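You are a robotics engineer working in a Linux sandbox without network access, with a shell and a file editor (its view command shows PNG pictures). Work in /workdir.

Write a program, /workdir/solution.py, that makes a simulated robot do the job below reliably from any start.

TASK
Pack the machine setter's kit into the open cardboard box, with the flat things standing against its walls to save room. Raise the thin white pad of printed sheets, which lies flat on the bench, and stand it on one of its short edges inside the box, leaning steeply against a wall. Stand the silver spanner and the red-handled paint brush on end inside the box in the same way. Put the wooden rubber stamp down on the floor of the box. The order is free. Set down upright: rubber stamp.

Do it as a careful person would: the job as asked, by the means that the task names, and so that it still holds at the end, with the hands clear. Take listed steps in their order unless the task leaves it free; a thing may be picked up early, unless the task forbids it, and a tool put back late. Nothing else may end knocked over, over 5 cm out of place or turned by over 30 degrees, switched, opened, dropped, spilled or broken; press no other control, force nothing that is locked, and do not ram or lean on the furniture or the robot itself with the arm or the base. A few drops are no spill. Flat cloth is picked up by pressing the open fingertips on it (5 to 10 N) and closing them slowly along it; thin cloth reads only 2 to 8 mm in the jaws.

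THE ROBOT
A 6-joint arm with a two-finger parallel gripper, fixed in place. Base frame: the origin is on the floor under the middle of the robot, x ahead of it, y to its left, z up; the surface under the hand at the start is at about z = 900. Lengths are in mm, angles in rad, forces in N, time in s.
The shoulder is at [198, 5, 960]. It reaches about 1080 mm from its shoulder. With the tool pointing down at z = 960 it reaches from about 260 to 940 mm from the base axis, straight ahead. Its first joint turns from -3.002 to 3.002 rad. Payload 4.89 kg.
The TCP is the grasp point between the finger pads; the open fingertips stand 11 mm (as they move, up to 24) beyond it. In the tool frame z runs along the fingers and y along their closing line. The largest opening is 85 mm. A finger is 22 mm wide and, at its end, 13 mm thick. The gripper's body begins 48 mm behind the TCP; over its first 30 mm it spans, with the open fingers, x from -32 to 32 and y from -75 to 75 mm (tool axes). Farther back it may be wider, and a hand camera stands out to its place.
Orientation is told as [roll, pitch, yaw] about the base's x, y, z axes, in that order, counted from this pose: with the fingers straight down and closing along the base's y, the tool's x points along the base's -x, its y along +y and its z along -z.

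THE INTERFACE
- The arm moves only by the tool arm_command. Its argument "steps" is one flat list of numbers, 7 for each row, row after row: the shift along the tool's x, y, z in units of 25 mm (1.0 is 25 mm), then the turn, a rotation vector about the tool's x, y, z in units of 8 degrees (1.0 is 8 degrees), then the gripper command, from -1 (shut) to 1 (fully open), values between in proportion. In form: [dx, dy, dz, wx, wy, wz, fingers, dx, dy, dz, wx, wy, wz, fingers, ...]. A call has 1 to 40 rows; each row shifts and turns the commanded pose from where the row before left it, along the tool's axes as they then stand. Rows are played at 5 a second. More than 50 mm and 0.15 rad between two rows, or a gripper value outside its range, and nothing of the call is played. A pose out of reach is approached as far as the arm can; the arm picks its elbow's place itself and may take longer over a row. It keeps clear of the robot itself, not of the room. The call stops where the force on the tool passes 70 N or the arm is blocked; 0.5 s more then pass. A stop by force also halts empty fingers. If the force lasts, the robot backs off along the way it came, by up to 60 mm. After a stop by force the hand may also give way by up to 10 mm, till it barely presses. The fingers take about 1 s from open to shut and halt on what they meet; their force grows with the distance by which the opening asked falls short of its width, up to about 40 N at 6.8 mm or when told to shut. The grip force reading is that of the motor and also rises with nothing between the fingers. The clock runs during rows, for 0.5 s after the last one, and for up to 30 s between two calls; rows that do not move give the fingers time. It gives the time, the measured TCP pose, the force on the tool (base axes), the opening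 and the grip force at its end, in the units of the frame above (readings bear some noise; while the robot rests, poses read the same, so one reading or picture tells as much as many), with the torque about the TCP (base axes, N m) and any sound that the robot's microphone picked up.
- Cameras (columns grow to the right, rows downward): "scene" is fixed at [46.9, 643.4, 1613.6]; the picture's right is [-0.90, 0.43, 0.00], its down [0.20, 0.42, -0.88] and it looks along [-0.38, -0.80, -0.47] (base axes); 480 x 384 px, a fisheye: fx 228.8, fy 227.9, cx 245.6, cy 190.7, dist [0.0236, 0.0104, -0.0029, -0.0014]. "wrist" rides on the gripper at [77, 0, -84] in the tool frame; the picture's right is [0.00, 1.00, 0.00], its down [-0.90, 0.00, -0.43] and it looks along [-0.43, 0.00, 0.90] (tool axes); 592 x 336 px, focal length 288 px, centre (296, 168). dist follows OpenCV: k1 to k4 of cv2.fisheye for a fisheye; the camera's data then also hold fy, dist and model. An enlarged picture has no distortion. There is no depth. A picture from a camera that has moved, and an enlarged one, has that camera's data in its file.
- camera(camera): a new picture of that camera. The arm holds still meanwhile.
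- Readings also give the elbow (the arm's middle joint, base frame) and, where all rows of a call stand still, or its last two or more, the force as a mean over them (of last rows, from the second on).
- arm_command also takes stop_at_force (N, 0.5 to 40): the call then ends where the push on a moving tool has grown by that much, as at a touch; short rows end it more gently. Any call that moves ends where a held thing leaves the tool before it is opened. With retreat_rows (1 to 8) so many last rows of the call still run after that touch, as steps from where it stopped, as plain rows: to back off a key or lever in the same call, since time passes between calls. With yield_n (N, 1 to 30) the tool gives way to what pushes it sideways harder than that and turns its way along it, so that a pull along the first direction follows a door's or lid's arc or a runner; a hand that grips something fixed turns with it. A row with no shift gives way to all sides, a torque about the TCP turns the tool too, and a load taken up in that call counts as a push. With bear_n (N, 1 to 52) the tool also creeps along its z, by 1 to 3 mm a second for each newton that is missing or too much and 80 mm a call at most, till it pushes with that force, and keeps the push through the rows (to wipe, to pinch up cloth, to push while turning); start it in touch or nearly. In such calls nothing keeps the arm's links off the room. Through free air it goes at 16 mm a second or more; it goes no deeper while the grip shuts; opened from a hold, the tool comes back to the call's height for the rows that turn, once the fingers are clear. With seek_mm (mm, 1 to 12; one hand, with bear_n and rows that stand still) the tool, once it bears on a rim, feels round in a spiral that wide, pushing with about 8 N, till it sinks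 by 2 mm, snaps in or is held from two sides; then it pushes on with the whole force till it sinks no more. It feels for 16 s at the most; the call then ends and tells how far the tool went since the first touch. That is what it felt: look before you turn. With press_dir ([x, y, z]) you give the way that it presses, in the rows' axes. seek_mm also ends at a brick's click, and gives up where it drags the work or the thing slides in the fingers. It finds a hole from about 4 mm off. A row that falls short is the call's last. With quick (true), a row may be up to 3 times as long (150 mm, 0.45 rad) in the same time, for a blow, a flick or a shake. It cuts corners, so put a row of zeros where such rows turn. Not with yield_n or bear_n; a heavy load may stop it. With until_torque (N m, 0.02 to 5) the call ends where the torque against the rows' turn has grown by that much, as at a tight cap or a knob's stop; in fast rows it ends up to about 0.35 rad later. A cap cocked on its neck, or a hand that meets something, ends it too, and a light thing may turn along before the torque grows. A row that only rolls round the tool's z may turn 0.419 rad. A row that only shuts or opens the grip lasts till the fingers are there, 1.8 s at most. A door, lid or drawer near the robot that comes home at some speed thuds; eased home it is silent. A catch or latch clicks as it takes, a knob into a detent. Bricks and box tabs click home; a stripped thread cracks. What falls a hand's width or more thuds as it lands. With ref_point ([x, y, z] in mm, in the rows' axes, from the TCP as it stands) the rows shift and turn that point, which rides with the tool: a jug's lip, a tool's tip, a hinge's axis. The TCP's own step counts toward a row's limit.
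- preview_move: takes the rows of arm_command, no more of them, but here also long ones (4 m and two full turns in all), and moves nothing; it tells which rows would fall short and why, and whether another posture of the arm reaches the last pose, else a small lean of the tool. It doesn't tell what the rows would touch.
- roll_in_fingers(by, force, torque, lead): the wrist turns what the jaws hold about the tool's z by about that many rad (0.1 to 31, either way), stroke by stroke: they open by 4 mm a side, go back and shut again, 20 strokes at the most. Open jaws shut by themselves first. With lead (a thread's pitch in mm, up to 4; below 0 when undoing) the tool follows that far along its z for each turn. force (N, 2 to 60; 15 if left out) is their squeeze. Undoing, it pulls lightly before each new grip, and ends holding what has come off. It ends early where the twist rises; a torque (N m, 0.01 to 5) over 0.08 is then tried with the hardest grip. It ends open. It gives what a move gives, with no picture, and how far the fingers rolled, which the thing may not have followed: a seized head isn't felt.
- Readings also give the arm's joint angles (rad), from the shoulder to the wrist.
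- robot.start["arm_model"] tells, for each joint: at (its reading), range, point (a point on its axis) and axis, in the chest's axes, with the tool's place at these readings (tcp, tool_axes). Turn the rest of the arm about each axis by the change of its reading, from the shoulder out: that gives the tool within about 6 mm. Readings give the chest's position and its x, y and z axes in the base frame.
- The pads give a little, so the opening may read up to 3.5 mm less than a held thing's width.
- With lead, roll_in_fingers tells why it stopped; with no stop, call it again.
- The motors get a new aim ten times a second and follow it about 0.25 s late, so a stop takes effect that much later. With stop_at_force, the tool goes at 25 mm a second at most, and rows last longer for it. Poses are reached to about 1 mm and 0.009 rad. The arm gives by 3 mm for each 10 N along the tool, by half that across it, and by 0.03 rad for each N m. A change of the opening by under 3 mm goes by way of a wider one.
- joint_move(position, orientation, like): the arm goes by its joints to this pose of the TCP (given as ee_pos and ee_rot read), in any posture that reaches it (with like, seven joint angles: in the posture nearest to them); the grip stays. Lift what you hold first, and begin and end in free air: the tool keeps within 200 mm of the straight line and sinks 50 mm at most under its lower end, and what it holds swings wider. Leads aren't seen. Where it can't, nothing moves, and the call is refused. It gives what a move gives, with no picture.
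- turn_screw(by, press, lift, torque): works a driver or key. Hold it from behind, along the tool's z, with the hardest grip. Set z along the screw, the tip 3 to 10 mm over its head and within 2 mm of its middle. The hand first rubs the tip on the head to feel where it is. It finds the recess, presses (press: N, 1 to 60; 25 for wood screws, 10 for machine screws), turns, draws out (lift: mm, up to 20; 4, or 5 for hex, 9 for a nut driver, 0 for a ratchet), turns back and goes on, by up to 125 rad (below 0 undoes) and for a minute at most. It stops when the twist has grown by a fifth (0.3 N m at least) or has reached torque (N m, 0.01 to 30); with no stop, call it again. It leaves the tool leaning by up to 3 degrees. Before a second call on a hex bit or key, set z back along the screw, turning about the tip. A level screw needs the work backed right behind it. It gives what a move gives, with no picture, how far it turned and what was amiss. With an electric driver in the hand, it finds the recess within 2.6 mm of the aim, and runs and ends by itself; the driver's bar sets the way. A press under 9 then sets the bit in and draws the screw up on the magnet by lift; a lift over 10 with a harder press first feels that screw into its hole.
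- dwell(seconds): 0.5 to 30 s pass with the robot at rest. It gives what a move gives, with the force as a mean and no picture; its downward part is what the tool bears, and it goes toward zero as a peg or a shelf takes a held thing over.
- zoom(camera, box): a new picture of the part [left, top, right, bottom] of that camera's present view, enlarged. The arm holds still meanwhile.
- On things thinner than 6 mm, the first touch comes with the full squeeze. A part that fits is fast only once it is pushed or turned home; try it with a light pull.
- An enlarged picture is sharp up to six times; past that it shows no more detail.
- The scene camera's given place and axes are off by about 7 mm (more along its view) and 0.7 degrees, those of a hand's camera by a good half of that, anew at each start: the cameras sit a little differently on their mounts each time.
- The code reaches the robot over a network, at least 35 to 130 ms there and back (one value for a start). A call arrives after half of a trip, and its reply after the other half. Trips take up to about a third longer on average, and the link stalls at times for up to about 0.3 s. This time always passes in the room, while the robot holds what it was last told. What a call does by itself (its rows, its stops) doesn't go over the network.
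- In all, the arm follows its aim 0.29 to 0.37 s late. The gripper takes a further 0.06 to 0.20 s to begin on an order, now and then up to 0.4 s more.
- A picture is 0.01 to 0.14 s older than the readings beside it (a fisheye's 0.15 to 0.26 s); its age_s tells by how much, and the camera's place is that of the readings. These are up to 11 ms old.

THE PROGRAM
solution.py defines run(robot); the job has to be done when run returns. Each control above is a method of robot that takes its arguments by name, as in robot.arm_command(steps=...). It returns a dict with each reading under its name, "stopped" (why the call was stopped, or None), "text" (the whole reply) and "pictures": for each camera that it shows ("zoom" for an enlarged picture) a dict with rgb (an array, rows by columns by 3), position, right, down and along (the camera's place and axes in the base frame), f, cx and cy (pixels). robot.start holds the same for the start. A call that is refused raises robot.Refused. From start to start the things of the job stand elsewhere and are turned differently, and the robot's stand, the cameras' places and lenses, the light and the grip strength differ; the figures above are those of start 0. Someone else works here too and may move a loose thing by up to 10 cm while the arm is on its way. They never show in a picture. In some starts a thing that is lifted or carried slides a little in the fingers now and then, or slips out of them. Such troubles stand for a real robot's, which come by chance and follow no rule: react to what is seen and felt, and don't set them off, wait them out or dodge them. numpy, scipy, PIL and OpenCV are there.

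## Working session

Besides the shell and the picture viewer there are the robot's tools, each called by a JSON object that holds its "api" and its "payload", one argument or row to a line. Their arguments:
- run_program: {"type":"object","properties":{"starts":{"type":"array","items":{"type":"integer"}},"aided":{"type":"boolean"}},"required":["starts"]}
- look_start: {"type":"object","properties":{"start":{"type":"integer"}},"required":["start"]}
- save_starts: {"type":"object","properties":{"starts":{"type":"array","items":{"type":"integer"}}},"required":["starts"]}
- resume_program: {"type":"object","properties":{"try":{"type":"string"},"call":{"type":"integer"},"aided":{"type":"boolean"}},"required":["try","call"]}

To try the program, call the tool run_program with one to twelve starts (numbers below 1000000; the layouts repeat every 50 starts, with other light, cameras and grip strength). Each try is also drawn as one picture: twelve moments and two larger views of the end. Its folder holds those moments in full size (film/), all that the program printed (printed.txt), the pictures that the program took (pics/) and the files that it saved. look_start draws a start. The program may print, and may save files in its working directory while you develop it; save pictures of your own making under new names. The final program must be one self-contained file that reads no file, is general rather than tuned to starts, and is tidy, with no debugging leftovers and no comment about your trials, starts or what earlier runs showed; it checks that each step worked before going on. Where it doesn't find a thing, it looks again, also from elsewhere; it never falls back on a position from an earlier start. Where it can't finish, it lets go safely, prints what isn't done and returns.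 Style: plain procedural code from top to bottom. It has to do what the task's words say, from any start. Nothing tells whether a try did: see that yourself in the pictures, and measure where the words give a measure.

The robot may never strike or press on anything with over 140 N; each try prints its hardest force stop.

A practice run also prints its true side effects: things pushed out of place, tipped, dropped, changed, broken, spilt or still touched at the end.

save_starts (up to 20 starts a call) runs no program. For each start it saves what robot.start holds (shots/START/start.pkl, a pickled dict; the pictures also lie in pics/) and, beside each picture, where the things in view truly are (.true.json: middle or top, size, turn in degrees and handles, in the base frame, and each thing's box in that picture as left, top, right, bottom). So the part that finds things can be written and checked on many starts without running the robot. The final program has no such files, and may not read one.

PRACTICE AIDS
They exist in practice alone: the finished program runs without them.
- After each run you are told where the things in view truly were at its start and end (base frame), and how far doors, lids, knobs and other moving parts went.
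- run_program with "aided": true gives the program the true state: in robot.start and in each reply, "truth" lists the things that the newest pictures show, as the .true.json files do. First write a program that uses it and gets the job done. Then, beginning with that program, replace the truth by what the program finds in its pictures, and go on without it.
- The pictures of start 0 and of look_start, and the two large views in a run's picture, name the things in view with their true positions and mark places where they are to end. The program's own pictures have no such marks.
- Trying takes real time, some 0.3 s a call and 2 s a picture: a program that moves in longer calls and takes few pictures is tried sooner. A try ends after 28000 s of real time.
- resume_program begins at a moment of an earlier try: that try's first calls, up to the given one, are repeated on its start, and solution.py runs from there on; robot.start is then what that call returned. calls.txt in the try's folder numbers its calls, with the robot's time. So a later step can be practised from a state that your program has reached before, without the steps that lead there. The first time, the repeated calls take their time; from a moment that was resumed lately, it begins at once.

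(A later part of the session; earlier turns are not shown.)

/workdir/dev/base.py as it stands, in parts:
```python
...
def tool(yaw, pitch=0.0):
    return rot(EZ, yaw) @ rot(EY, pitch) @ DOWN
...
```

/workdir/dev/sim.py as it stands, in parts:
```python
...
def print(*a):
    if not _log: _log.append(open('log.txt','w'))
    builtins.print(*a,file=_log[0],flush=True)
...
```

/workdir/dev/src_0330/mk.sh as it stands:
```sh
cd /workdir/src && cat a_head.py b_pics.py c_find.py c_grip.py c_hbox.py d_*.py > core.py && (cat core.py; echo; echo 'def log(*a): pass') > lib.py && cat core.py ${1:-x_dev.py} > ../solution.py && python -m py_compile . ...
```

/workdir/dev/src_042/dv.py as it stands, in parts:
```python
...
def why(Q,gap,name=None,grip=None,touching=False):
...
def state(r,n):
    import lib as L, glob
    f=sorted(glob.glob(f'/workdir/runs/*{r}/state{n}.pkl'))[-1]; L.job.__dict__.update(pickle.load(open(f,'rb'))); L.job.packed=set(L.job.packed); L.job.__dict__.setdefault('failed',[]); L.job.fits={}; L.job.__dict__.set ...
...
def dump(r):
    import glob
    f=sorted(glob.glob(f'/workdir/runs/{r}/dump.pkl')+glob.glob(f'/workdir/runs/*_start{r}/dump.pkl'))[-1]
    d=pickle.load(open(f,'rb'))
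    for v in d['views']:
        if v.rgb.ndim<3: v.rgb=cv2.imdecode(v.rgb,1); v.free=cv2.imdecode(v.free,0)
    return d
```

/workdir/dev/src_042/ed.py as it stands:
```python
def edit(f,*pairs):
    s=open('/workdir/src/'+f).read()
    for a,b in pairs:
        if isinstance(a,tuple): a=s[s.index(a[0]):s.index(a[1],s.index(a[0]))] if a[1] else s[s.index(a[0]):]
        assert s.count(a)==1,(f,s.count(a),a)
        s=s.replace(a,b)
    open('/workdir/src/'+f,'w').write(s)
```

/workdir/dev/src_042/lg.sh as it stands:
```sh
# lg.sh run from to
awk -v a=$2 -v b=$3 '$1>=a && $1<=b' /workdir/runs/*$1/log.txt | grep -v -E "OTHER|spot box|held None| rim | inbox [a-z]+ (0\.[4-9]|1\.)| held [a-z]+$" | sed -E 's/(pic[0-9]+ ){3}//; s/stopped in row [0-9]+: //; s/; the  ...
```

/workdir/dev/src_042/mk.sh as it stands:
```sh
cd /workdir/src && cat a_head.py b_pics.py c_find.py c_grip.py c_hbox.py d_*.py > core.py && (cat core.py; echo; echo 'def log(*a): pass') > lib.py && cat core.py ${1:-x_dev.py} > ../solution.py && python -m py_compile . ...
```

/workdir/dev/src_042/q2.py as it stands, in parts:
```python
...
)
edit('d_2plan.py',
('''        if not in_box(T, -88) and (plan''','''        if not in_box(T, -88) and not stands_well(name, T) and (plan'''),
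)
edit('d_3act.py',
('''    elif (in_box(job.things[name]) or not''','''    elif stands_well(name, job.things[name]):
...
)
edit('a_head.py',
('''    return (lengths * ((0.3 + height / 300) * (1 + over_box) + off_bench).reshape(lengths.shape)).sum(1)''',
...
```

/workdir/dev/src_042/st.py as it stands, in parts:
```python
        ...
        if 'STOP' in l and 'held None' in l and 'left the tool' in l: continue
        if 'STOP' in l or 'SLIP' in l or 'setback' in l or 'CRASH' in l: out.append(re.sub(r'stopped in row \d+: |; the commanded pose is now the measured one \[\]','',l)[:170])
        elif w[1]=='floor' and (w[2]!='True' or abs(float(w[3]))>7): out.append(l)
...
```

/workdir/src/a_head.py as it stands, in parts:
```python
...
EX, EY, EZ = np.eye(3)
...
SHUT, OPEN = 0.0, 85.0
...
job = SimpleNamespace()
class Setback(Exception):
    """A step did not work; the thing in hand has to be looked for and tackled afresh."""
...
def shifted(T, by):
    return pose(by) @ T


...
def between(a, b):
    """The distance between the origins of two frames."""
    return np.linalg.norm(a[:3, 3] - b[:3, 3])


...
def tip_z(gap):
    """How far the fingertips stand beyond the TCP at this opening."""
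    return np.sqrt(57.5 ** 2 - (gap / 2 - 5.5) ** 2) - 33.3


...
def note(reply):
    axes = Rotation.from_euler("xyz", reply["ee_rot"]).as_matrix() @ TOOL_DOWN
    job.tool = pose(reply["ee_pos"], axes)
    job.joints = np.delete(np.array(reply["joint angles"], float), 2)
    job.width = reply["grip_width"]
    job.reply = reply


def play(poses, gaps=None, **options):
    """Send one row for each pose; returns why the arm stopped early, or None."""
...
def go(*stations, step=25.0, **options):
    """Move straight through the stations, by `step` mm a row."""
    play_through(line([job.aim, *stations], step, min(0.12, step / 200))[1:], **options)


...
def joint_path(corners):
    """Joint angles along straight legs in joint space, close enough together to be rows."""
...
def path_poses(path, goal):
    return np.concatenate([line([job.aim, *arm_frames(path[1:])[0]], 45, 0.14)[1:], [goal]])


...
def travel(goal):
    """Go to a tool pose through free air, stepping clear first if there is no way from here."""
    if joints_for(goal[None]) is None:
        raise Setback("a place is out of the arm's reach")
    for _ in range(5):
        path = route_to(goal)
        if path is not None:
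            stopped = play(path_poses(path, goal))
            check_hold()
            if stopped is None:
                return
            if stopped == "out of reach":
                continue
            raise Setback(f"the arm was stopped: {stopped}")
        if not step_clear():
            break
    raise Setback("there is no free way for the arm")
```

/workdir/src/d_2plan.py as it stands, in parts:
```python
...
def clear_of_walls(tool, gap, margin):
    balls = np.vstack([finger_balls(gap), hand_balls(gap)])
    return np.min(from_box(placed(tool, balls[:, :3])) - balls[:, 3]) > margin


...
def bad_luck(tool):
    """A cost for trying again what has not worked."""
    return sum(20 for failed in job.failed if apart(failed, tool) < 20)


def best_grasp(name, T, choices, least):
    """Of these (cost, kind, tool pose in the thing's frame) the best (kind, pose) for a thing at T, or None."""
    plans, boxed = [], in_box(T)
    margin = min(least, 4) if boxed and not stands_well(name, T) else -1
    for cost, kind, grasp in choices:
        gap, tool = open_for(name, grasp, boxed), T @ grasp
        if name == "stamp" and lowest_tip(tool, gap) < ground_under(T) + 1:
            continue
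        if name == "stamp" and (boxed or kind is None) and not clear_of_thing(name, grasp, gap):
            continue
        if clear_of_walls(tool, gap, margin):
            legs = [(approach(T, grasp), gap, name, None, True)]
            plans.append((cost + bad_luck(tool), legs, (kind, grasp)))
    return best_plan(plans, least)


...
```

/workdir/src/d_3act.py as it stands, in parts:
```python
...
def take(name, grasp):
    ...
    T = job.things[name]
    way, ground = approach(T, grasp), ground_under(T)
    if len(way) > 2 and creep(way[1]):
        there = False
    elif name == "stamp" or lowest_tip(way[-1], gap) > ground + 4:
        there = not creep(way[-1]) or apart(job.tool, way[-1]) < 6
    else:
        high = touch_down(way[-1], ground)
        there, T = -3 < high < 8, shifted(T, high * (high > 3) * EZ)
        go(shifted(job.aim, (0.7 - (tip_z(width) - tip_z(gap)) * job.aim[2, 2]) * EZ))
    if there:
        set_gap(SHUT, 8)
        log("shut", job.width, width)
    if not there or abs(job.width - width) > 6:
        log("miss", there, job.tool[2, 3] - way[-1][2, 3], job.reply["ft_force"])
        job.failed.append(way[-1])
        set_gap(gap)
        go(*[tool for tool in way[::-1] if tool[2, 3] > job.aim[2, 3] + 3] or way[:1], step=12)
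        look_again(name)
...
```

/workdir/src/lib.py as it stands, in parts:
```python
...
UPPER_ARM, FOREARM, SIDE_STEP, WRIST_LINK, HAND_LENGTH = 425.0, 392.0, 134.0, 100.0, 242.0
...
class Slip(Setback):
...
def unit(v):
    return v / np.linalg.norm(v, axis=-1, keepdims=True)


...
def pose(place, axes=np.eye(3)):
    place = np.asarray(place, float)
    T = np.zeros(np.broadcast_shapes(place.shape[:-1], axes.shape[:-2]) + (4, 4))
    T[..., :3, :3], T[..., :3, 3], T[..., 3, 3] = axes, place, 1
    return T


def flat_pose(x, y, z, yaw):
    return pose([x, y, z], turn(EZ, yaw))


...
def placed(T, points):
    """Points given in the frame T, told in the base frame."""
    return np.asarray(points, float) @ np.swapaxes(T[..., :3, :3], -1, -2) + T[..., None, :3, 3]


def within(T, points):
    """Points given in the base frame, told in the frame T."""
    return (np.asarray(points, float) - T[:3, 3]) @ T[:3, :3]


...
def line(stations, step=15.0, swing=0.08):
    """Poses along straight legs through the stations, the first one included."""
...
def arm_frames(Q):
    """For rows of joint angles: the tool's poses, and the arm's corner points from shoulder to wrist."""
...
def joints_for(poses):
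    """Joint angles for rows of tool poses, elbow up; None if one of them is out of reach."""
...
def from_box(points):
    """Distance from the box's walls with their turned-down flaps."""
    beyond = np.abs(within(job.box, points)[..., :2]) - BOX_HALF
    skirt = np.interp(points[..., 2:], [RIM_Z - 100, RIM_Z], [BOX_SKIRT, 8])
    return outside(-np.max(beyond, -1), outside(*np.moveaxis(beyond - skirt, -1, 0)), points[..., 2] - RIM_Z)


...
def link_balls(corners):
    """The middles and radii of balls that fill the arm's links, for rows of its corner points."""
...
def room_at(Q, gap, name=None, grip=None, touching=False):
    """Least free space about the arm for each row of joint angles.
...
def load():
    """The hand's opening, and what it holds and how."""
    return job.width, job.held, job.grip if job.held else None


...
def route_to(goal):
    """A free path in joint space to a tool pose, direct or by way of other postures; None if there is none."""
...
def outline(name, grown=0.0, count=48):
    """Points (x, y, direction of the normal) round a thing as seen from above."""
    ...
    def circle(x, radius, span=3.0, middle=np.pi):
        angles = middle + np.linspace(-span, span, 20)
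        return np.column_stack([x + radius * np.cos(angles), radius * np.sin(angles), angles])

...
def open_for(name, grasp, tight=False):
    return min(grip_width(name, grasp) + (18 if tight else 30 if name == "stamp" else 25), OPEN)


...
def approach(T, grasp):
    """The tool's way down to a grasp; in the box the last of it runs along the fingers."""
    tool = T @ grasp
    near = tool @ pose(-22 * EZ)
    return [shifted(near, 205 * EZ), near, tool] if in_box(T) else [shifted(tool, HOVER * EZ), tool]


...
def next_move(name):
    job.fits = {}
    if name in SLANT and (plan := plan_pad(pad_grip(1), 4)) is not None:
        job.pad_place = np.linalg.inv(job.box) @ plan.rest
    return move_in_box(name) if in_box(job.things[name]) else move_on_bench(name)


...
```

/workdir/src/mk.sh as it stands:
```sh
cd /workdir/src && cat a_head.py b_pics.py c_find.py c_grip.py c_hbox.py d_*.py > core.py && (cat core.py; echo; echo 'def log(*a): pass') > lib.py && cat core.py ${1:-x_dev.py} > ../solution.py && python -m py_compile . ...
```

```bash
cd /workdir/src; python - <<'E'
from ed import edit
edit('a_head.py',
('''        raise Setback("a place is out of the arm's reach")
''','''        raise Setback("a place is out of the arm's reach")
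    if between(job.aim, job.tool) > 2:
        job.aim = job.tool
'''))
edit('d_3act.py',
('''        there, T = -3 < high < 8, shifted(T, high * (high > 3) * EZ)
        go(shifted(job.aim, (0.7 - (tip_z(width) - tip_z(gap)) * job.aim[2, 2]) * EZ))
''','''        there, T = high < 8, shifted(T, high * (high > 3) * EZ)
        past_edge, stretch = -high * (high < -3), (tip_z(gap) - tip_z(width)) * job.aim[2, 2]
        go(shifted(job.aim, (0.7 + past_edge + stretch) * EZ))
'''))
edit('d_2plan.py',
('''        if clear_of_walls(tool, gap, margin):
            legs = [(approach''','''        if clear_of_walls(tool, gap, margin) and (least <= 0 or bad_luck(tool) < 40):
            legs = [(approach'''))
E
awk '$1>=60' /workdir/runs/043_start226/log.txt | grep -v -E "OTHER|spot box|held None| rim | inbox [a-z]+ (0\.[4-9]|1\.)| held [a-z]+$| shut " | sed -E 's/(pic[0-9]+ ){3}//; s/stopped in row [0-9]+: //; s/; the commanded pose is now the measured one//; s/ +/ /g' | cut -c1-130 | head -100
```

```text
 90.4 move stamp take call35
 105.4 setback stamp the arm was stopped: the arm was blocked call37
 105.4 move brush shift call37
 123.8 spot brush 0.91 [838.6 19.2 908.5 y-152.2] err [-1.9 2. ] -0.2 tilt 0 pic17
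 130.6 touch 0.10
 158.8 move brush take call53
 162.5 MOVED brush [836. 20. 908.] -152.00 -> [809. -5. 908.] -105.00 tilt 0 pic18
 162.5 spot brush 0.89 [807.8 -8.5 908.5 y-105.9] err [ 3.7 -0.3] -0.9 tilt 0 pic18
 169.5 touch 0.30
 177.2 grip 0.70 [-0.1 0.3 -2.2 0.8] 3.23 pic19 inhand [47.6 0.6 54.9] model [50.2 0.4 57.1] tilt 0 model 0
 192.9 over pic20 inhand [47. -0.2 55.5] model [50.2 0.4 57.1] tilt 77 model 76 call65
 192.9 grip 0.69 [ 1.6 -0.1 -4.9 0.2] 8.05 pic20 inhand [47. -0.2 55.5] model [50.2 0.4 57.1] tilt 77 model 76
 196.0 over pic21 inhand [46.6 -0.4 55.4] model [45.2 -0. 55.6] tilt 75 model 76 call67
 201.0 grip 0.69 [0. 0.2 0.2 0.2] 1.01 pic22 inhand [46.9 0.1 55.8] model [45.2 -0. 55.6] tilt 75 model 76
 211.3 floor True -0.71
 211.3 grip 0.66 [-0.2 -0. 0.6 0.2] 1.03 pic23 inhand [46.6 -0.2 55.8] model [44.7 -0. 55.1] tilt 75 model 76
 224.6 move pad slide call77
 232.7 spot pad 0.93 [575.1 -171.6 903.0 y-12.2] err [-2.3 -3.1] -0.2 tilt 0 pic25
 239.9 touch 0.16
 239.9 MOVED pad [ 578. -169. 903.] -12.00 -> [ 534. -200. 903.] -12.00 tilt 0 pic26
 239.9 spot pad 0.89 [530.8 -200.4 903.0 y-12.2] err [-3. -1.] -0.2 tilt 0 pic26
 243.9 spot pad 0.94 [531.9 -202.7 903.0 y-12.3] err [-1.5 -3.1] -0.3 tilt 0 pic27
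 247.2 spot pad 0.97 [531.3 -201.2 903.0 y-12.5] err [-2.4 -1.8] -0.5 tilt 0 pic28
 247.2 move pad slide call88
 252.9 spot pad 0.96 [531.4 -202.8 903.0 y-12.5] err [-1.9 -3.3] -0.5 tilt 0 pic29
 260.1 touch 0.17
 260.1 spot pad 0.94 [530.6 -203.8 903.0 y-12.7] err [-1.6 -4.3] -0.7 tilt 0 pic30
 269.9 MOVED pad [ 533. -200. 903.] -12.00 -> [ 530. -116. 903.] -45.00 tilt 0 pic31
 269.9 spot pad 0.90 [527.0 -117.8 903.0 y-45.1] err [-0.9 -3.4] -0.1 tilt 0 pic31
 269.9 move pad pinch call100
 274.5 spot pad 0.90 [527.6 -116.2 903.0 y-45.0] err [-1.6 -1.9] -0.0 tilt 0 pic32
 314.3 over pic33 inhand [ 2.9 -0.4 77.4] model [ 0. 0. 73.5] tilt 98 model 98 call109
 327.6 floor True 4.03
 341.1 MOVED pad [ 379. -434. 1201.] -135.00 -> [ 390. -424. 978.] -138.00 tilt 107 pic34
 341.1 move spanner slide call117
 351.9 spot spanner 0.63 [998.9 166.2 904.5 y82.7] err [-0. 2.1] -0.3 tilt 1 pic35
 361.0 touch 0.67
 361.0 spot spanner 0.59 [998.0 165.3 904.5 y82.8] err [-1. 1.9] -0.2 tilt 1 pic36
 371.1 MOVED spanner [1000. 166. 904.] 83.00 -> [961. 149. 904.] 78.00 tilt 1 pic37
 371.1 spot spanner 0.65 [959.5 148.7 904.5 y77.5] err [-0.6 1.4] -0.5 tilt 1 pic37
 371.1 move spanner take call129
 383.5 spot spanner 1.03 [959.0 146.6 904.5 y77.7] err [-2.7 1.4] -0.3 tilt 1 pic38
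 392.7 touch 0.01
 400.0 grip 0.95 [-0.2 0.1 -0.3 0.2] 1.30 pic39 inhand [25.3 0.7 58.9] model [23.5 -1. 56.2] tilt 1 model 0
 412.1 over pic40 inhand [24.4 0.5 58.8] model [23.5 -1. 56.2] tilt 77 model 76 call142
 412.1 grip 0.85 [-0.7 0.2 -2.7 0.4] 4.17 pic40 inhand [24.4 0.5 58.8] model [23.5 -1. 56.2] tilt 77 model 76
 418.7 grip 0.84 [-0.2 -0. -2.2 1. ] 2.67 pic41 inhand [24.4 0.7 59.1] model [23.5 -1. 56.2] tilt 77 model 76
 428.4 floor True 2.56
 428.4 grip 0.83 [ 0.1 0.2 -3.6 0.7] 4.19 pic42 inhand [24.6 -0.1 59.1] model [25.2 -1. 58. ] tilt 77 model 76
 440.3 move stamp take call152
 461.0 MOVED pad [ 390. -424. 978.] -138.00 -> [ 393. -429. 977.] -138.00 tilt 107 pic44
 461.0 MOVED box [ 334. -481. 1000.] -48.00 -> [ 338. -486. 999.] -48.00 tilt 0 pic44
 461.0 MOVED spanner [ 405. -557. 991.] 130.00 -> [ 373. -594. 979.] 65.00 tilt 79 pic44
 461.0 MOVED brush [ 281. -521. 1013.] 42.00 -> [ 284. -525. 1013.] 42.00 tilt 75 pic44
 461.0 spot stamp 0.91 [179.9 -926.4 939.0 y143.9] err [-1. 1.2] -2.1 tilt 0 pic44
 495.2 over pic45 inhand [-5.7 0.2 36.2] model [-7.2 1.4 36. ] tilt 0 model 0 call163
 508.5 floor True 0.20
 517.2 MOVED stamp [ 338. -479. 1170.] -46.00 -> [ 339. -482. 945.] -46.00 tilt 0 pic46
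 517.2 inbox spanner 0.18 [410.2 -564.1 991.1 y135.3] err [ 42.8 -21.1] 70.3 tilt 79 my 75 dz 12 pic46
 527.7 deep spanner 0.57 [373.5 -595.2 980.6 y62.2] pic50 err [-0.9 -1. ] -2.8 tilt 79 my 71 dz 2 pic50
 527.7 move spanner draw call178
 566.6 touch 46.15
 584.4 deep spanner 0.61 [373.3 -595.6 979.9 y63.2] pic55 err [-1.7 -0. ] -1.8 tilt 78 my 70 dz 1 pic55
 584.4 move spanner draw call191
 625.0 touch 46.45
 643.0 deep spanner 0.58 [373.1 -596.5 979.1 y62.6] pic60 err [-2.7 -0.2] -2.4 tilt 78 my 71 dz 0 pic60
 643.0 move spanner draw call204
 686.1 touch 18.50
 708.6 deep spanner 0.60 [373.4 -595.4 980.1 y62.7] pic65 err [-1.5 -0.1] -2.3 tilt 78 my 71 dz 1 pic65
 708.6 move spanner draw call219
 750.0 touch 16.36
 772.2 deep spanner 0.56 [373.7 -597.2 978.4 y64.1] pic70 err [-3. -1.1] -0.9 tilt 77 my 68 dz -1 pic70
 772.2 move spanner draw call234
 811.2 touch 46.93
 829.0 deep spanner 0.58 [374.2 -596.5 979.3 y64.4] pic75 err [-2.2 -1.2] -0.6 tilt 77 my 69 dz 0 pic75
 829.0 move spanner draw call247
 870.5 touch 17.56
 892.8 deep spanner 0.60 [373.7 -595.9 979.6 y62.4] pic80 err [-1.9 -0.6] -2.6 tilt 76 my 69 dz 1 pic80
 892.8 move spanner draw call262
 932.3 touch 46.91
 950.0 deep spanner 0.61 [373.5 -596.0 979.8 y62.8] pic85 err [-2. -0.4] -1.2 tilt 76 my 70 dz 1 pic85
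 950.0 move spanner draw call275
 989.3 touch 46.60
1007.8 deep spanner 0.58 [374.1 -595.7 979.5 y63.1] pic90 err [-1.5 -0.9] -0.9 tilt 76 my 69 dz 0 pic90
1007.8 move spanner draw call288
1047.7 touch 46.80
1066.0 deep spanner 0.53 [374.0 -595.8 980.7 y62.1] pic95 err [-1.6 -0.8] -1.9 tilt 76 my 70 dz 2 pic95
1066.0 move spanner draw call301
1104.4 touch 46.85
1122.6 deep spanner 0.57 [374.2 -596.3 982.2 y-114.0] pic100 err [-2. -1.2] -178.0 tilt 76 my 69 dz 3 pic100
1122.6 move spanner prop call314
1176.2 MOVED pad [ 393. -429. 978.] -138.00 -> [ 396. -437. 978.] -139.00 tilt 107 pic101
1176.2 MOVED box [ 338. -486. 1000.] -48.00 -> [ 340. -494. 1000.] -50.00 tilt 0 pic101
1176.2 MOVED spanner [ 374. -594. 979.] 64.00 -> [ 372. -607. 982.] 59.00 tilt 69 pic101
1176.2 MOVED brush [ 284. -525. 1013.] 42.00 -> [ 285. -531. 1013.] 40.00 tilt 75 pic101
1176.2 MOVED stamp [ 339. -482. 945.] -46.00 -> [ 341. -490. 945.] -47.00 tilt 0 pic101
1185.7 deep spanner 0.63 [371.9 -609.0 984.2 y56.6] pic105 err [-1.8 -1. ] -2.4 tilt 69 my 68 dz 2 pic105
1185.7 move spanner draw call330
1222.9 touch 16.15
1244.9 deep spanner 0.77 [372.8 -608.0 984.4 y57.1] pic110 err [ 1. -1.5] 0.1 tilt 62 my 64 dz 3 pic110
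```

```bash
cd /workdir/src; sed -n '35,39p;152,160p' /workdir/runs/043_start226/calls.txt; grep -n "STOP" /workdir/runs/043_start226/log.txt | head; ls /workdir/runs/043_start226/film; cat > t42.py <<'E'
from dv import *
from lib import *
import lib
for n in (35,152):
    state('043_start226',n)
    kind,g=next_move('stamp'); T=job.things['stamp']; way=approach(T,g); job.gap=open_for('stamp',g)
    print(kind,within(job.bench,T[:3,3]).round(),'box',within(job.bench,job.box[:3,3]).round(),job.joints.round(2),joints_for(way[0][None]).round(2))
    print(why(joints_for(line(way)),job.gap,'stamp',None,True)); print(why(joints_for(way[0][None]),job.gap))
    p=route_to(way[0]); print(len(p),why(p,job.width)); print(room_at(p,job.width).round())
    print(p[::4].round(2))
E
python t42.py
```

```text
35 90.6 s camera
36 103.5 s arm_command
37 105.4 s arm_command
38 120.3 s arm_command
39 123.8 s arm_command
152 440.4 s camera
153 458.9 s arm_command
154 461.0 s arm_command
155 461.1 s camera
156 462.2 s arm_command
157 465.9 s arm_command
158 470.1 s arm_command
159 471.6 s arm_command
160 473.3 s arm_command
8: 105.4 call37 STOP stopped in row 7: the arm was blocked; the commanded pose is now the measured one [] rows 7 p [189.1, -914.1, 1053.2] w 62.0 held None since 105.4
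43: 266.5 call97 STOP stopped in row 1: the held thing left the tool; the commanded pose is now the measured one [] rows 1 p [522.8, -117.7, 924.5] w 72.1 held None since 92.6
61: 367.8 call126 STOP stopped in row 1: the held thing left the tool; the commanded pose is now the measured one [] rows 1 p [966.9, 143.0, 925.2] w 72.2 held None since 72.4
00_0s.png
01_26s.png
02_129s.png
03_163s.png
04_253s.png
05_314s.png
06_459s.png
07_617s.png
08_981s.png
09_1223s.png
10_1630s.png
11_1801s.png
take [ 357. -530.   39.] box [ 146. -102.    0.] [-1.08  0.16  0.96  1.19  1.85 -1.82] [[-1.6   1.04  0.36  1.71  1.51  2.96]]
other 5 row 5/6 [  0. -36. -36.  19.] at [ 365. -492.  108.] total 5
box 11 row 0/1 link44 at [ -19. -100.  231.] total 11
47 box 11 row 46/47 link44 at [ -19. -100.  231.] total 11
[58. 55. 52. 49. 46. 47. 49. 50. 52. 53. 54. 56. 58. 61. 63. 65. 67. 70.
 73. 75. 77. 80. 78. 73. 70. 70. 72. 77. 74. 70. 68. 66. 63. 52. 42. 33.
 26. 28. 31. 35. 34. 27. 23. 24. 25. 18. 11.]
[[-1.08  0.16  0.96  1.19  1.85 -1.82]
 [-1.13  0.1   1.03  1.2   1.86 -1.45]
 [-1.17  0.19  0.98  1.24  1.83 -1.02]
 [-1.22  0.28  0.93  1.28  1.8  -0.6 ]
 [-1.26  0.37  0.88  1.31  1.78 -0.17]
 [-1.31  0.46  0.83  1.35  1.75  0.25]
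 [-1.36  0.55  0.78  1.39  1.72  0.68]
 [-1.4   0.64  0.73  1.43  1.69  1.1 ]
 [-1.45  0.73  0.65  1.49  1.65  1.51]
 [-1.49  0.81  0.56  1.55  1.61  1.93]
 [-1.54  0.9   0.48  1.61  1.57  2.34]
 [-1.58  0.99  0.4   1.68  1.53  2.75]]
take [ 357. -530.   39.] box [ 149. -101.    0.] [-1.08  0.17  0.95  1.19  1.85 -1.82] [[-1.6   1.04  0.36  1.71  1.51  2.96]]
other 5 row 5/6 [  0. -36. -36.  19.] at [ 365. -492.  108.] total 5
box 13 row 0/1 link44 at [ -19. -100.  231.] total 13
47 box 13 row 46/47 link44 at [ -19. -100.  231.] total 13
[60. 60. 61. 62. 63. 64. 65. 64. 64. 64. 66. 68. 72. 76. 78. 80. 82. 83.
 86. 86. 87. 87. 87. 88. 84. 79. 75. 72. 70. 70. 70. 71. 74. 66. 59. 54.
 50. 47. 45. 38. 33. 34. 36. 28. 22. 20. 13.]
[[-1.08  0.17  0.95  1.19  1.85 -1.82]
 [-1.13  0.24  0.91  1.22  1.83 -1.4 ]
 [-1.18  0.31  0.87  1.25  1.81 -0.98]
 [-1.23  0.39  0.82  1.28  1.79 -0.57]
 [-1.28  0.46  0.78  1.31  1.76 -0.15]
 [-1.33  0.53  0.74  1.34  1.74  0.26]
 [-1.38  0.6   0.69  1.37  1.72  0.67]
 [-1.44  0.68  0.63  1.43  1.68  1.07]
 [-1.49  0.75  0.57  1.48  1.64  1.46]
 [-1.55  0.83  0.51  1.53  1.61  1.85]
 [-1.58  0.91  0.45  1.6   1.57  2.28]
 [-1.6   0.99  0.39  1.67  1.53  2.73]]
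```

View /workdir/runs/043_start226/film.png

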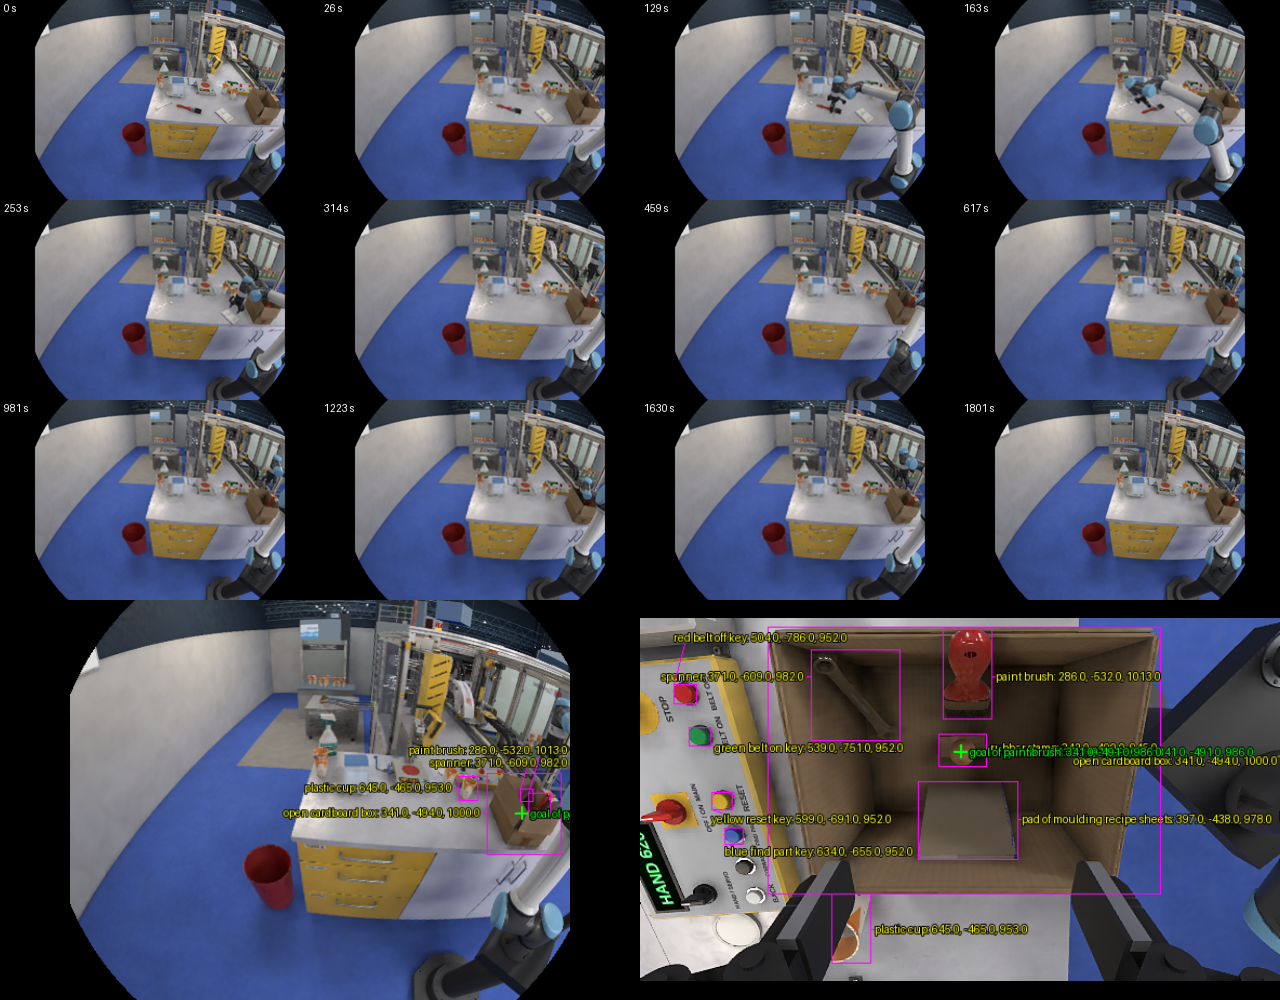

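```bash
cd /workdir/src; cat > t43.py <<'E'
from dv import *
from lib import *
state('043_start226',37)
print(job.joints.round(3),job.tool[:3,3].round(1),job.aim[:3,3].round(1), joints_for(job.tool[None]))
print(arm_frames(job.joints[None])[0][0][:3,3].round(1))
print(why(job.joints[None],job.width))
state('043_start226',35)
kind,g=next_move('stamp'); T=job.things['stamp']; way=approach(T,g); Q=joints_for(line(way)); print(Q.round(2), way[0][:3,3].round())
for q in Q:
    links,r=link_balls(arm_frames(q[None])[1]); d=from_box(links[0])-r; print(d.argmin(),d.min().round(1),d[:10].min().round(1),d[14:24].min().round(1),within(job.box,links[0,d.argmin()]).round())
d=dump('043_start226'); print(d['views'][0].truth and [t for v in d['views'][:17] for t in v.truth if 'box' in t['name']][:1])
print(job.box.round(2))
E
python t43.py; cat /workdir/runs/043_start226/printed.txt | head -5
```

```text
[-1.588  1.016  0.372  1.679  1.524  2.838] [ 189.1 -914.1 1053.2] [ 189.1 -914.1 1053.2] [[-1.58815463  1.01596566  0.36961855  1.67669839  1.52554544  2.83940709]]
[ 189.6 -914.2 1052.3]
box 17 row 0/1 link44 at [-20. -93. 239.] total 17
[[-1.6   1.04  0.36  1.71  1.51  2.96]
 [-1.6   1.02  0.42  1.75  1.51  2.96]
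 [-1.6   1.02  0.47  1.8   1.51  2.96]
 [-1.6   1.01  0.52  1.84  1.51  2.96]
 [-1.6   1.01  0.55  1.87  1.51  2.96]
 [-1.6   1.01  0.59  1.91  1.51  2.96]] [ 179. -925. 1044.]
44 11.0 33.3 89.0 [-165.   -7.  231.]
44 15.6 38.5 90.7 [-167.   -5.  236.]
44 18.4 41.3 90.1 [-168.   -4.  239.]
44 19.9 42.7 89.0 [-168.   -4.  240.]
44 20.5 43.2 87.3 [-169.   -3.  241.]
44 20.2 43.0 85.3 [-168.   -3.  240.]
[{'name': 'open cardboard box', 'centre': [332.0, -481.0, 1000.0], 'size': [308.0, 247.0, 200.0], 'yaw': -48.0, 'tilt': 0, 'foot_top_z': [900.0, 1100.0]}]
[[ 6.7000e-01  7.4000e-01  0.0000e+00  3.3333e+02]
 [-7.4000e-01  6.7000e-01  0.0000e+00 -4.7785e+02]
 [ 0.0000e+00  0.0000e+00  1.0000e+00  9.0000e+02]
 [ 0.0000e+00  0.0000e+00  0.0000e+00  1.0000e+00]]
Not done: the spanner is not packed (no move got it there).
 105.4 setback stamp the arm was stopped: stopped in row 7: the arm was blocked; the commanded pose is now the measured one call37
3 packed
```

View /workdir/runs/043_start226/film/06_459s.png

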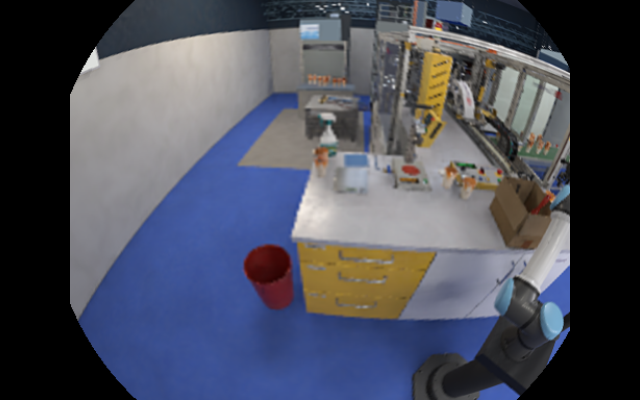

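```bash
cd /workdir/src; grep -rn "ridge" /workdir/dev/*/a_head.py | head -3; ls /workdir/dev; cat > x_probe2.py <<'E'

def log(*a): pass
def run(robot):
    vars(job).update(robot=robot, camera_fix=np.eye(4), calibrated=False, cast=0, gap=OPEN, held=None, things={},
                     packed=set(), lost=set(), failed=[], fits={}, pad_place=None, box_shifted=False, dice=np.random.default_rng(1))
    note(robot.start); job.aim=job.tool
    def joint_go(q,**k):
        p=joint_path([job.joints,np.array(q)]); return play(path_poses(p,arm_frames(p[-1:])[0][0]),**k)
    def zoom_on(p):
        pic=robot.camera(camera='scene')['pictures']['scene']
        d=np.array([pic['right'],pic['down'],pic['along']])@(p-np.array(pic['position'])); th=np.arctan2(np.hypot(d[0],d[1]),d[2]); u,v=pic['f']*th*d[:2]/np.hypot(d[0],d[1])+[pic['cx'],pic['cy']]
        u=min(max(u,70),410); v=min(max(v,56),328)
        robot.zoom(camera='scene',box=[u-70,v-56,u+70,v+56]); print(job.joints.round(3).tolist())
    for q in ([-0.3,0.5,0.9,1.4,1.57,0],[0.5,0.9,0.5,1.4,1.57,0],[1.3,0.9,0.5,1.4,1.57,0]):
        joint_go(q); c=arm_frames(job.joints[None])[1][0]; zoom_on(c[0]*0.35+c[1]*0.65)
E
sh mk.sh x_probe2.py
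```

```text
/workdir/dev/src_0330/a_head.py:283:    ridge = 35 * side + 33 * np.cross(side, unit(outer - shoulder))
/workdir/dev/src_0330/a_head.py:285:             (wrist + 0.24 * (wrist - centre), centre, 4, 46, 45), (shoulder + ridge, outer + ridge, 14, 30, 30)]
/workdir/dev/src_042/a_head.py:284:    ridge = 35 * side + 33 * np.cross(side, unit(outer - shoulder))
base.py
cal.py
pts12.pkl
pts20.pkl
pts23.pkl
pts27.pkl
pts43.pkl
pts9.pkl
s0.png
s1.png
sheet.py
sim.py
src_0330
src_042
st.py
st2.py
sv0.pkl
sv12.pkl
sv17.pkl
sv2.pkl
sv20.pkl
sv22.pkl
sv23.pkl
sv27.pkl
sv43.pkl
sv5.pkl
sv9.pkl
t1.py
t2.py
v.png
v2.png
v2.py
x1.py
x2.py
x3.py
x4.py
x5.py
x6.py
```

{"api": "run_program", "payload": {
  "starts": [226],
  "aided": true
}}

```text
start 226: the program ran to its end; ended at 17 s after 9 calls; force stops 0; side effects: none; picture: runs/044_start226/film.png
truly, at the start (base frame, mm): pad of moulding recipe sheets middle [578.0, -169.0, 903.0], turned -12.0 degrees; open cardboard box middle [332.0, -481.0, 1000.0], turned -48.0 degrees; spanner middle [1001.0, 166.0, 904.0], turned 83.0 degrees; paint brush middle [836.0, 20.0, 908.0], turned -152.0 degrees; carton top [333.0, -477.0, 906.0], turned -48.0 degrees
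truly, at the end (base frame, mm): pad of moulding recipe sheets middle [578.0, -169.0, 903.0], turned -12.0 degrees; open cardboard box middle [332.0, -481.0, 1000.0], turned -48.0 degrees; spanner middle [1001.0, 166.0, 904.0], turned 83.0 degrees; paint brush middle [836.0, 20.0, 908.0], turned -152.0 degrees
truly, parts that move: tester ram slides from 0 (shut) to 58 (open) mm: 0 at the start, 0 to 0 on the way, 0 at the end; top drawer slides from 0 (shut) to 360 (open) mm: 0 at the start, 0 to 0 on the way, 0 at the end
[-0.3, 0.504, 0.895, 1.396, 1.573, 0.0]
[0.503, 0.904, 0.499, 1.405, 1.574, 0.003]
[1.3, 0.909, 0.487, 1.389, 1.574, 0.003]
```

```bash
cd /workdir/runs/044_start226/pics; ls; python - <<'E'
import cv2,glob,numpy as np
fs=sorted(glob.glob('*zoom*.png')); ims=[cv2.resize(cv2.imread(f),(560,448)) for f in fs]
cv2.imwrite('/workdir/tmp.png',np.hstack(ims))
E
```

```text
000_scene.json
000_scene.png
000_wrist.json
000_wrist.png
003_scene.json
003_scene.png
004_zoom.json
004_zoom.png
007_scene.json
007_scene.png
008_zoom.json
008_zoom.png
011_scene.json
011_scene.png
012_zoom.json
012_zoom.png
```

View /workdir/tmp.png

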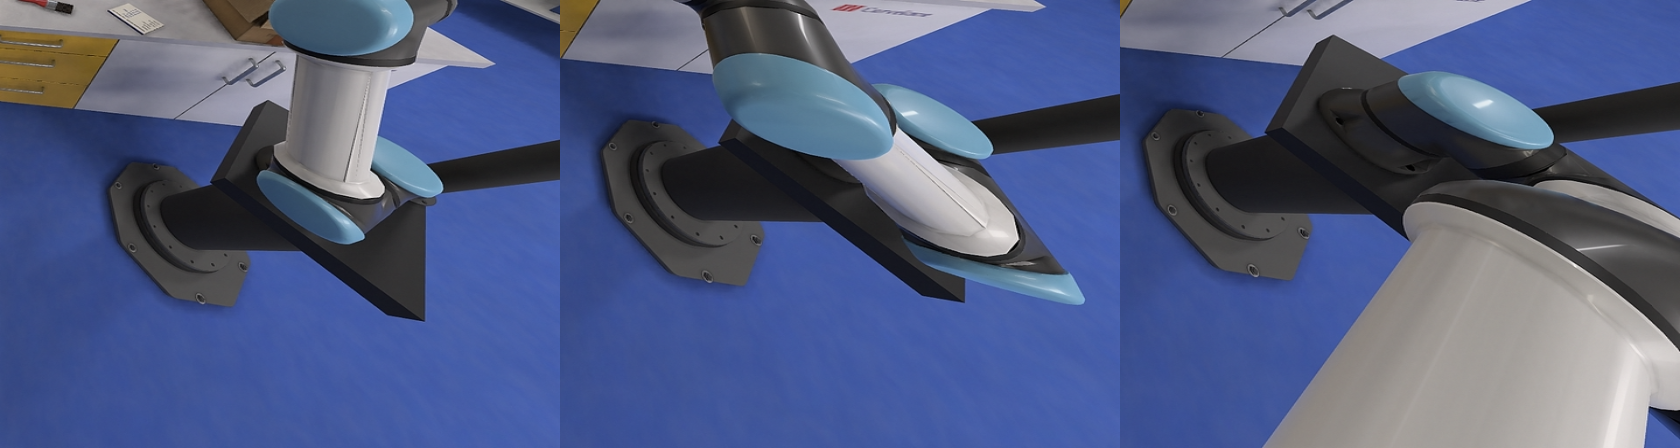

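```bash
cd /workdir/src; cat > x_probe2.py <<'E'

def log(*a): pass
def run(robot):
    import pickle
    vars(job).update(robot=robot, camera_fix=np.eye(4), calibrated=False, cast=0, gap=OPEN, held=None, things={},
                     packed=set(), lost=set(), failed=[], fits={}, pad_place=None, box_shifted=False, dice=np.random.default_rng(1))
    note(robot.start); job.aim=job.tool
    def joint_go(q,n=None,**k):
        job.aim=job.tool
        if n: return play(arm_frames(np.linspace(job.joints,q,n+1)[1:])[0])
        p=joint_path([job.joints,np.array(q)]); return play(path_poses(p,arm_frames(p[-1:])[0][0]),**k)
    def box():
        t=[t for t in robot.camera(camera='scene')['truth'] if 'cardboard' in t['name']]
        return (t[0]['centre'],t[0]['yaw'],t[0]['tilt']) if t else None
    out=[]
    def Q(q1,q2): return np.array([q1,q2,0.5,q2+0.5+1.57,1.57,0])
    joint_go(Q(-1.5,0.5))
    for q1 in (-1.5,-1.6,-1.66,-1.72,-1.78,-1.84):
        joint_go(Q(q1,0.85)); b0=box(); q2=0.93; joint_go(Q(q1,q2),4)
        while q2<1.3:
            q2+=0.012; st=joint_go(Q(q1,q2),2); b=box()
            if st or b!=b0 or q2-job.joints[1]>0.012: break
        print(q1,round(q2,3),job.joints.round(3).tolist(),st,b0,b); out.append((job.joints,b0,b,st))
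        joint_go(Q(q1,0.85),6)
    pickle.dump(out,open('touch.pkl','wb'))
E
sh mk.sh x_probe2.py
```

```text
(no output)
```

{"api": "run_program", "payload": {
  "starts": [226],
  "aided": true
}}

```text
start 226: the program ran to its end; ended at 118 s after 153 calls; force stops 0; side effects: none; picture: runs/045_start226/film.png
truly, at the start (base frame, mm): pad of moulding recipe sheets middle [578.0, -169.0, 903.0], turned -12.0 degrees; open cardboard box middle [332.0, -481.0, 1000.0], turned -48.0 degrees; spanner middle [1001.0, 166.0, 904.0], turned 83.0 degrees; paint brush middle [836.0, 20.0, 908.0], turned -152.0 degrees; carton top [333.0, -477.0, 906.0], turned -48.0 degrees
truly, at the end (base frame, mm): pad of moulding recipe sheets middle [578.0, -169.0, 903.0], turned -12.0 degrees; open cardboard box middle [338.0, -486.0, 1000.0], turned -48.0 degrees; spanner middle [1001.0, 166.0, 904.0], turned 83.0 degrees; paint brush middle [836.0, 20.0, 908.0], turned -152.0 degrees
truly, parts that move: feed handwheel turns from 0 (shut) to 360 (open) degrees: -0 at the start, -0 to -0 on the way, -0 at the end
-1.5 1.014 [-1.497, 1.012, 0.496, 3.084, 1.58, -0.002] None ([332.0, -481.0, 1000.0], -48.0, 0) ([333.0, -481.0, 998.0], -48.0, 0)
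-1.6 1.026 [-1.6, 1.025, 0.503, 3.103, 1.574, 0.0] None ([333.0, -481.0, 1000.0], -48.0, 0) ([335.0, -482.0, 999.0], -48.0, 0)
-1.66 1.038 [-1.662, 1.033, 0.504, 3.103, 1.566, 0.007] None ([335.0, -482.0, 1000.0], -48.0, 0) ([335.0, -483.0, 1000.0], -48.0, 0)
-1.72 1.05 [-1.719, 1.054, 0.494, 3.121, 1.573, 0.003] None ([335.0, -483.0, 1000.0], -48.0, 0) ([336.0, -483.0, 1000.0], -48.0, 0)
-1.78 1.086 [-1.78, 1.086, 0.501, 3.157, 1.567, -0.007] None ([336.0, -484.0, 1000.0], -48.0, 0) ([337.0, -485.0, 1000.0], -48.0, 0)
-1.84 1.134 [-1.841, 1.134, 0.501, 3.208, 1.567, 0.002] None ([337.0, -485.0, 1000.0], -48.0, 0) ([338.0, -486.0, 1000.0], -48.0, 0)
```

```bash
cd /workdir/src; sh mk.sh; cat > t44.py <<'E'
from dv import *
from lib import *
out=pickle.load(open('/workdir/runs/045_start226/touch.pkl','rb'))
import matplotlib
E
cat > t44.py <<'E'
from dv import *
from lib import *
out=pickle.load(open('/workdir/runs/045_start226/touch.pkl','rb'))
img=np.full((700,1400,3),255,np.uint8); cols=[(255,0,0),(0,160,0),(0,0,255),(200,0,200),(0,160,160),(0,0,0)]
for (q,b0,b1,st),col in zip(out,cols):
    q=q-[0,0.006,0,0,0,0]
    job.box=flat_pose(*b0[0][:2],900,np.radians(b0[1]))
    c=arm_frames(q[None])[1]; sh,outer,elbow=c[0,:3]; side=(outer-elbow)/SIDE_STEP; al=unit(outer-sh); F=pose(outer,np.column_stack([al,side,np.cross(al,side)]))
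    rim=placed(job.box,outline('box',0,600)*[1,1,0]+[0,0,200]); p=within(F,rim)
    links,r=link_balls(c); d=from_box(links[0])-r
    print(q[:2].round(3),'model room',d.min().round(1),d.argmin(), 'radial',np.hypot(np.maximum(p[:,0],0),p[:,2]).min().round())
    for a,s,n in p:
        rad=np.hypot(max(a,0),n)
        if rad<130 and -150<s<150: cv2.circle(img,(int(350+2.2*s),int(50+4*rad)),2,col,-1)
        if -150<a<150 and -150<s<150: cv2.circle(img,(int(1050+2.2*a),int(50-4*n)),2,col,-1)
for k in range(-140,141,20):
    cv2.line(img,(int(350+2.2*k),0),(int(350+2.2*k),700),(220,220,220)); cv2.putText(img,str(k),(int(340+2.2*k),20),0,0.35,(0,0,0)); cv2.putText(img,str(k),(int(1040+2.2*k),20),0,0.35,(0,0,0))
for k in range(0,141,10): cv2.line(img,(0,50+4*k),(1400,50+4*k),(220,220,220)); cv2.putText(img,str(k),(0,50+4*k),0,0.4,(0,0,0))
cv2.imwrite('/workdir/tmp.png',img)
E
python t44.py
```

```text
[-1.497  1.006] model room 17.3 44 radial 56.0
[-1.6    1.019] model room 18.6 44 radial 38.0
[-1.662  1.027] model room 23.0 44 radial 27.0
[-1.719  1.048] model room 22.5 45 radial 12.0
[-1.78  1.08] model room 20.4 45 radial 0.0
[-1.841  1.128] model room 25.1 45 radial 0.0
```

View /workdir/tmp.png

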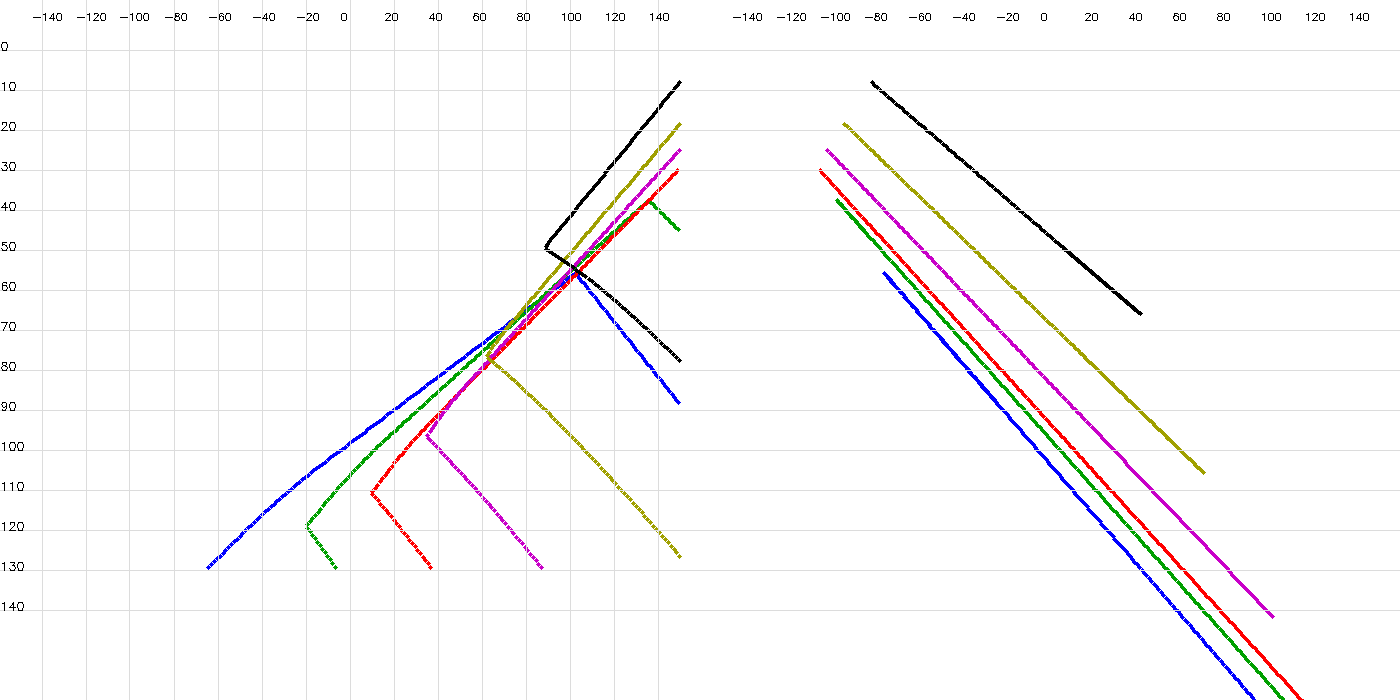

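```bash
cd /workdir/src; sed -i 's/q2+0.5+1.57,1.57,0\]/q2+0.5+1.57,2.6,0]/; s/(-1.5,-1.6,-1.66,-1.72,-1.78,-1.84)/(-1.38,-1.28,-1.18,-1.1,-1.04,-0.98)/' x_probe2.py; sh mk.sh x_probe2.py
```

```text
(no output)
```

{"api": "run_program", "payload": {
  "starts": [226],
  "aided": true
}}

```text
start 226: the program ran to its end; ended at 106 s after 133 calls; force stops 0; side effects: none; picture: runs/046_start226/film.png
truly, at the start (base frame, mm): pad of moulding recipe sheets middle [578.0, -169.0, 903.0], turned -12.0 degrees; open cardboard box middle [332.0, -481.0, 1000.0], turned -48.0 degrees; spanner middle [1001.0, 166.0, 904.0], turned 83.0 degrees; paint brush middle [836.0, 20.0, 908.0], turned -152.0 degrees; carton top [333.0, -477.0, 906.0], turned -48.0 degrees
truly, at the end (base frame, mm): pad of moulding recipe sheets middle [578.0, -169.0, 903.0], turned -12.0 degrees; open cardboard box middle [333.0, -484.0, 1000.0], turned -48.0 degrees; spanner middle [1001.0, 166.0, 904.0], turned 83.0 degrees; paint brush middle [836.0, 20.0, 908.0], turned -152.0 degrees
truly, parts that move: feed handwheel turns from 0 (shut) to 360 (open) degrees: -0 at the start, -0 to -0 on the way, -0 at the end; red belt off key slides from 0 (shut) to 3 (open) mm: -0 at the start, -0 to -0 on the way, -0 at the end; red emergency stop button slides from 0 (shut) to 6 (open) mm: 0 at the start, 0 to 0 on the way, 0 at the end; green belt on key slides from 0 (shut) to 3 (open) mm: -0 at the start, -0 to -0 on the way, -0 at the end; yellow reset key slides from 0 (shut) to 3 (open) mm: -0 at the start, -0 to -0 on the way, -0 at the end; red main switch turns from -90 (shut) to 0 (open) degrees: 0 at the start, 0 to 0 on the way, 0 at the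 end; white back key slides from 0 (shut) to 3 (open) mm: -0 at the start, -0 to -0 on the way, -0 at the end
-1.38 1.002 [-1.379, 1.002, 0.497, 3.072, 2.602, 0.0] None ([332.0, -481.0, 1000.0], -48.0, 0) ([333.0, -481.0, 999.0], -48.0, 0)
-1.28 0.99 [-1.279, 1.004, 0.476, 3.054, 2.606, -0.003] None ([333.0, -481.0, 1000.0], -48.0, 0) ([333.0, -481.0, 999.0], -48.0, 0)
-1.18 1.026 [-1.182, 1.026, 0.499, 3.101, 2.599, -0.003] None ([333.0, -481.0, 1000.0], -48.0, 0) ([333.0, -481.0, 999.0], -48.0, 0)
-1.1 1.038 [-1.1, 1.045, 0.489, 3.105, 2.606, 0.0] None ([333.0, -481.0, 1000.0], -48.0, 0) ([333.0, -482.0, 1000.0], -48.0, 0)
-1.04 1.086 [-1.038, 1.084, 0.497, 3.15, 2.606, -0.003] None ([333.0, -482.0, 1000.0], -48.0, 0) ([333.0, -483.0, 999.0], -48.0, 0)
-0.98 1.086 [-0.979, 1.087, 0.494, 3.15, 2.602, 0.005] None ([333.0, -484.0, 1000.0], -48.0, 0) ([333.0, -484.0, 999.0], -48.0, 0)
```

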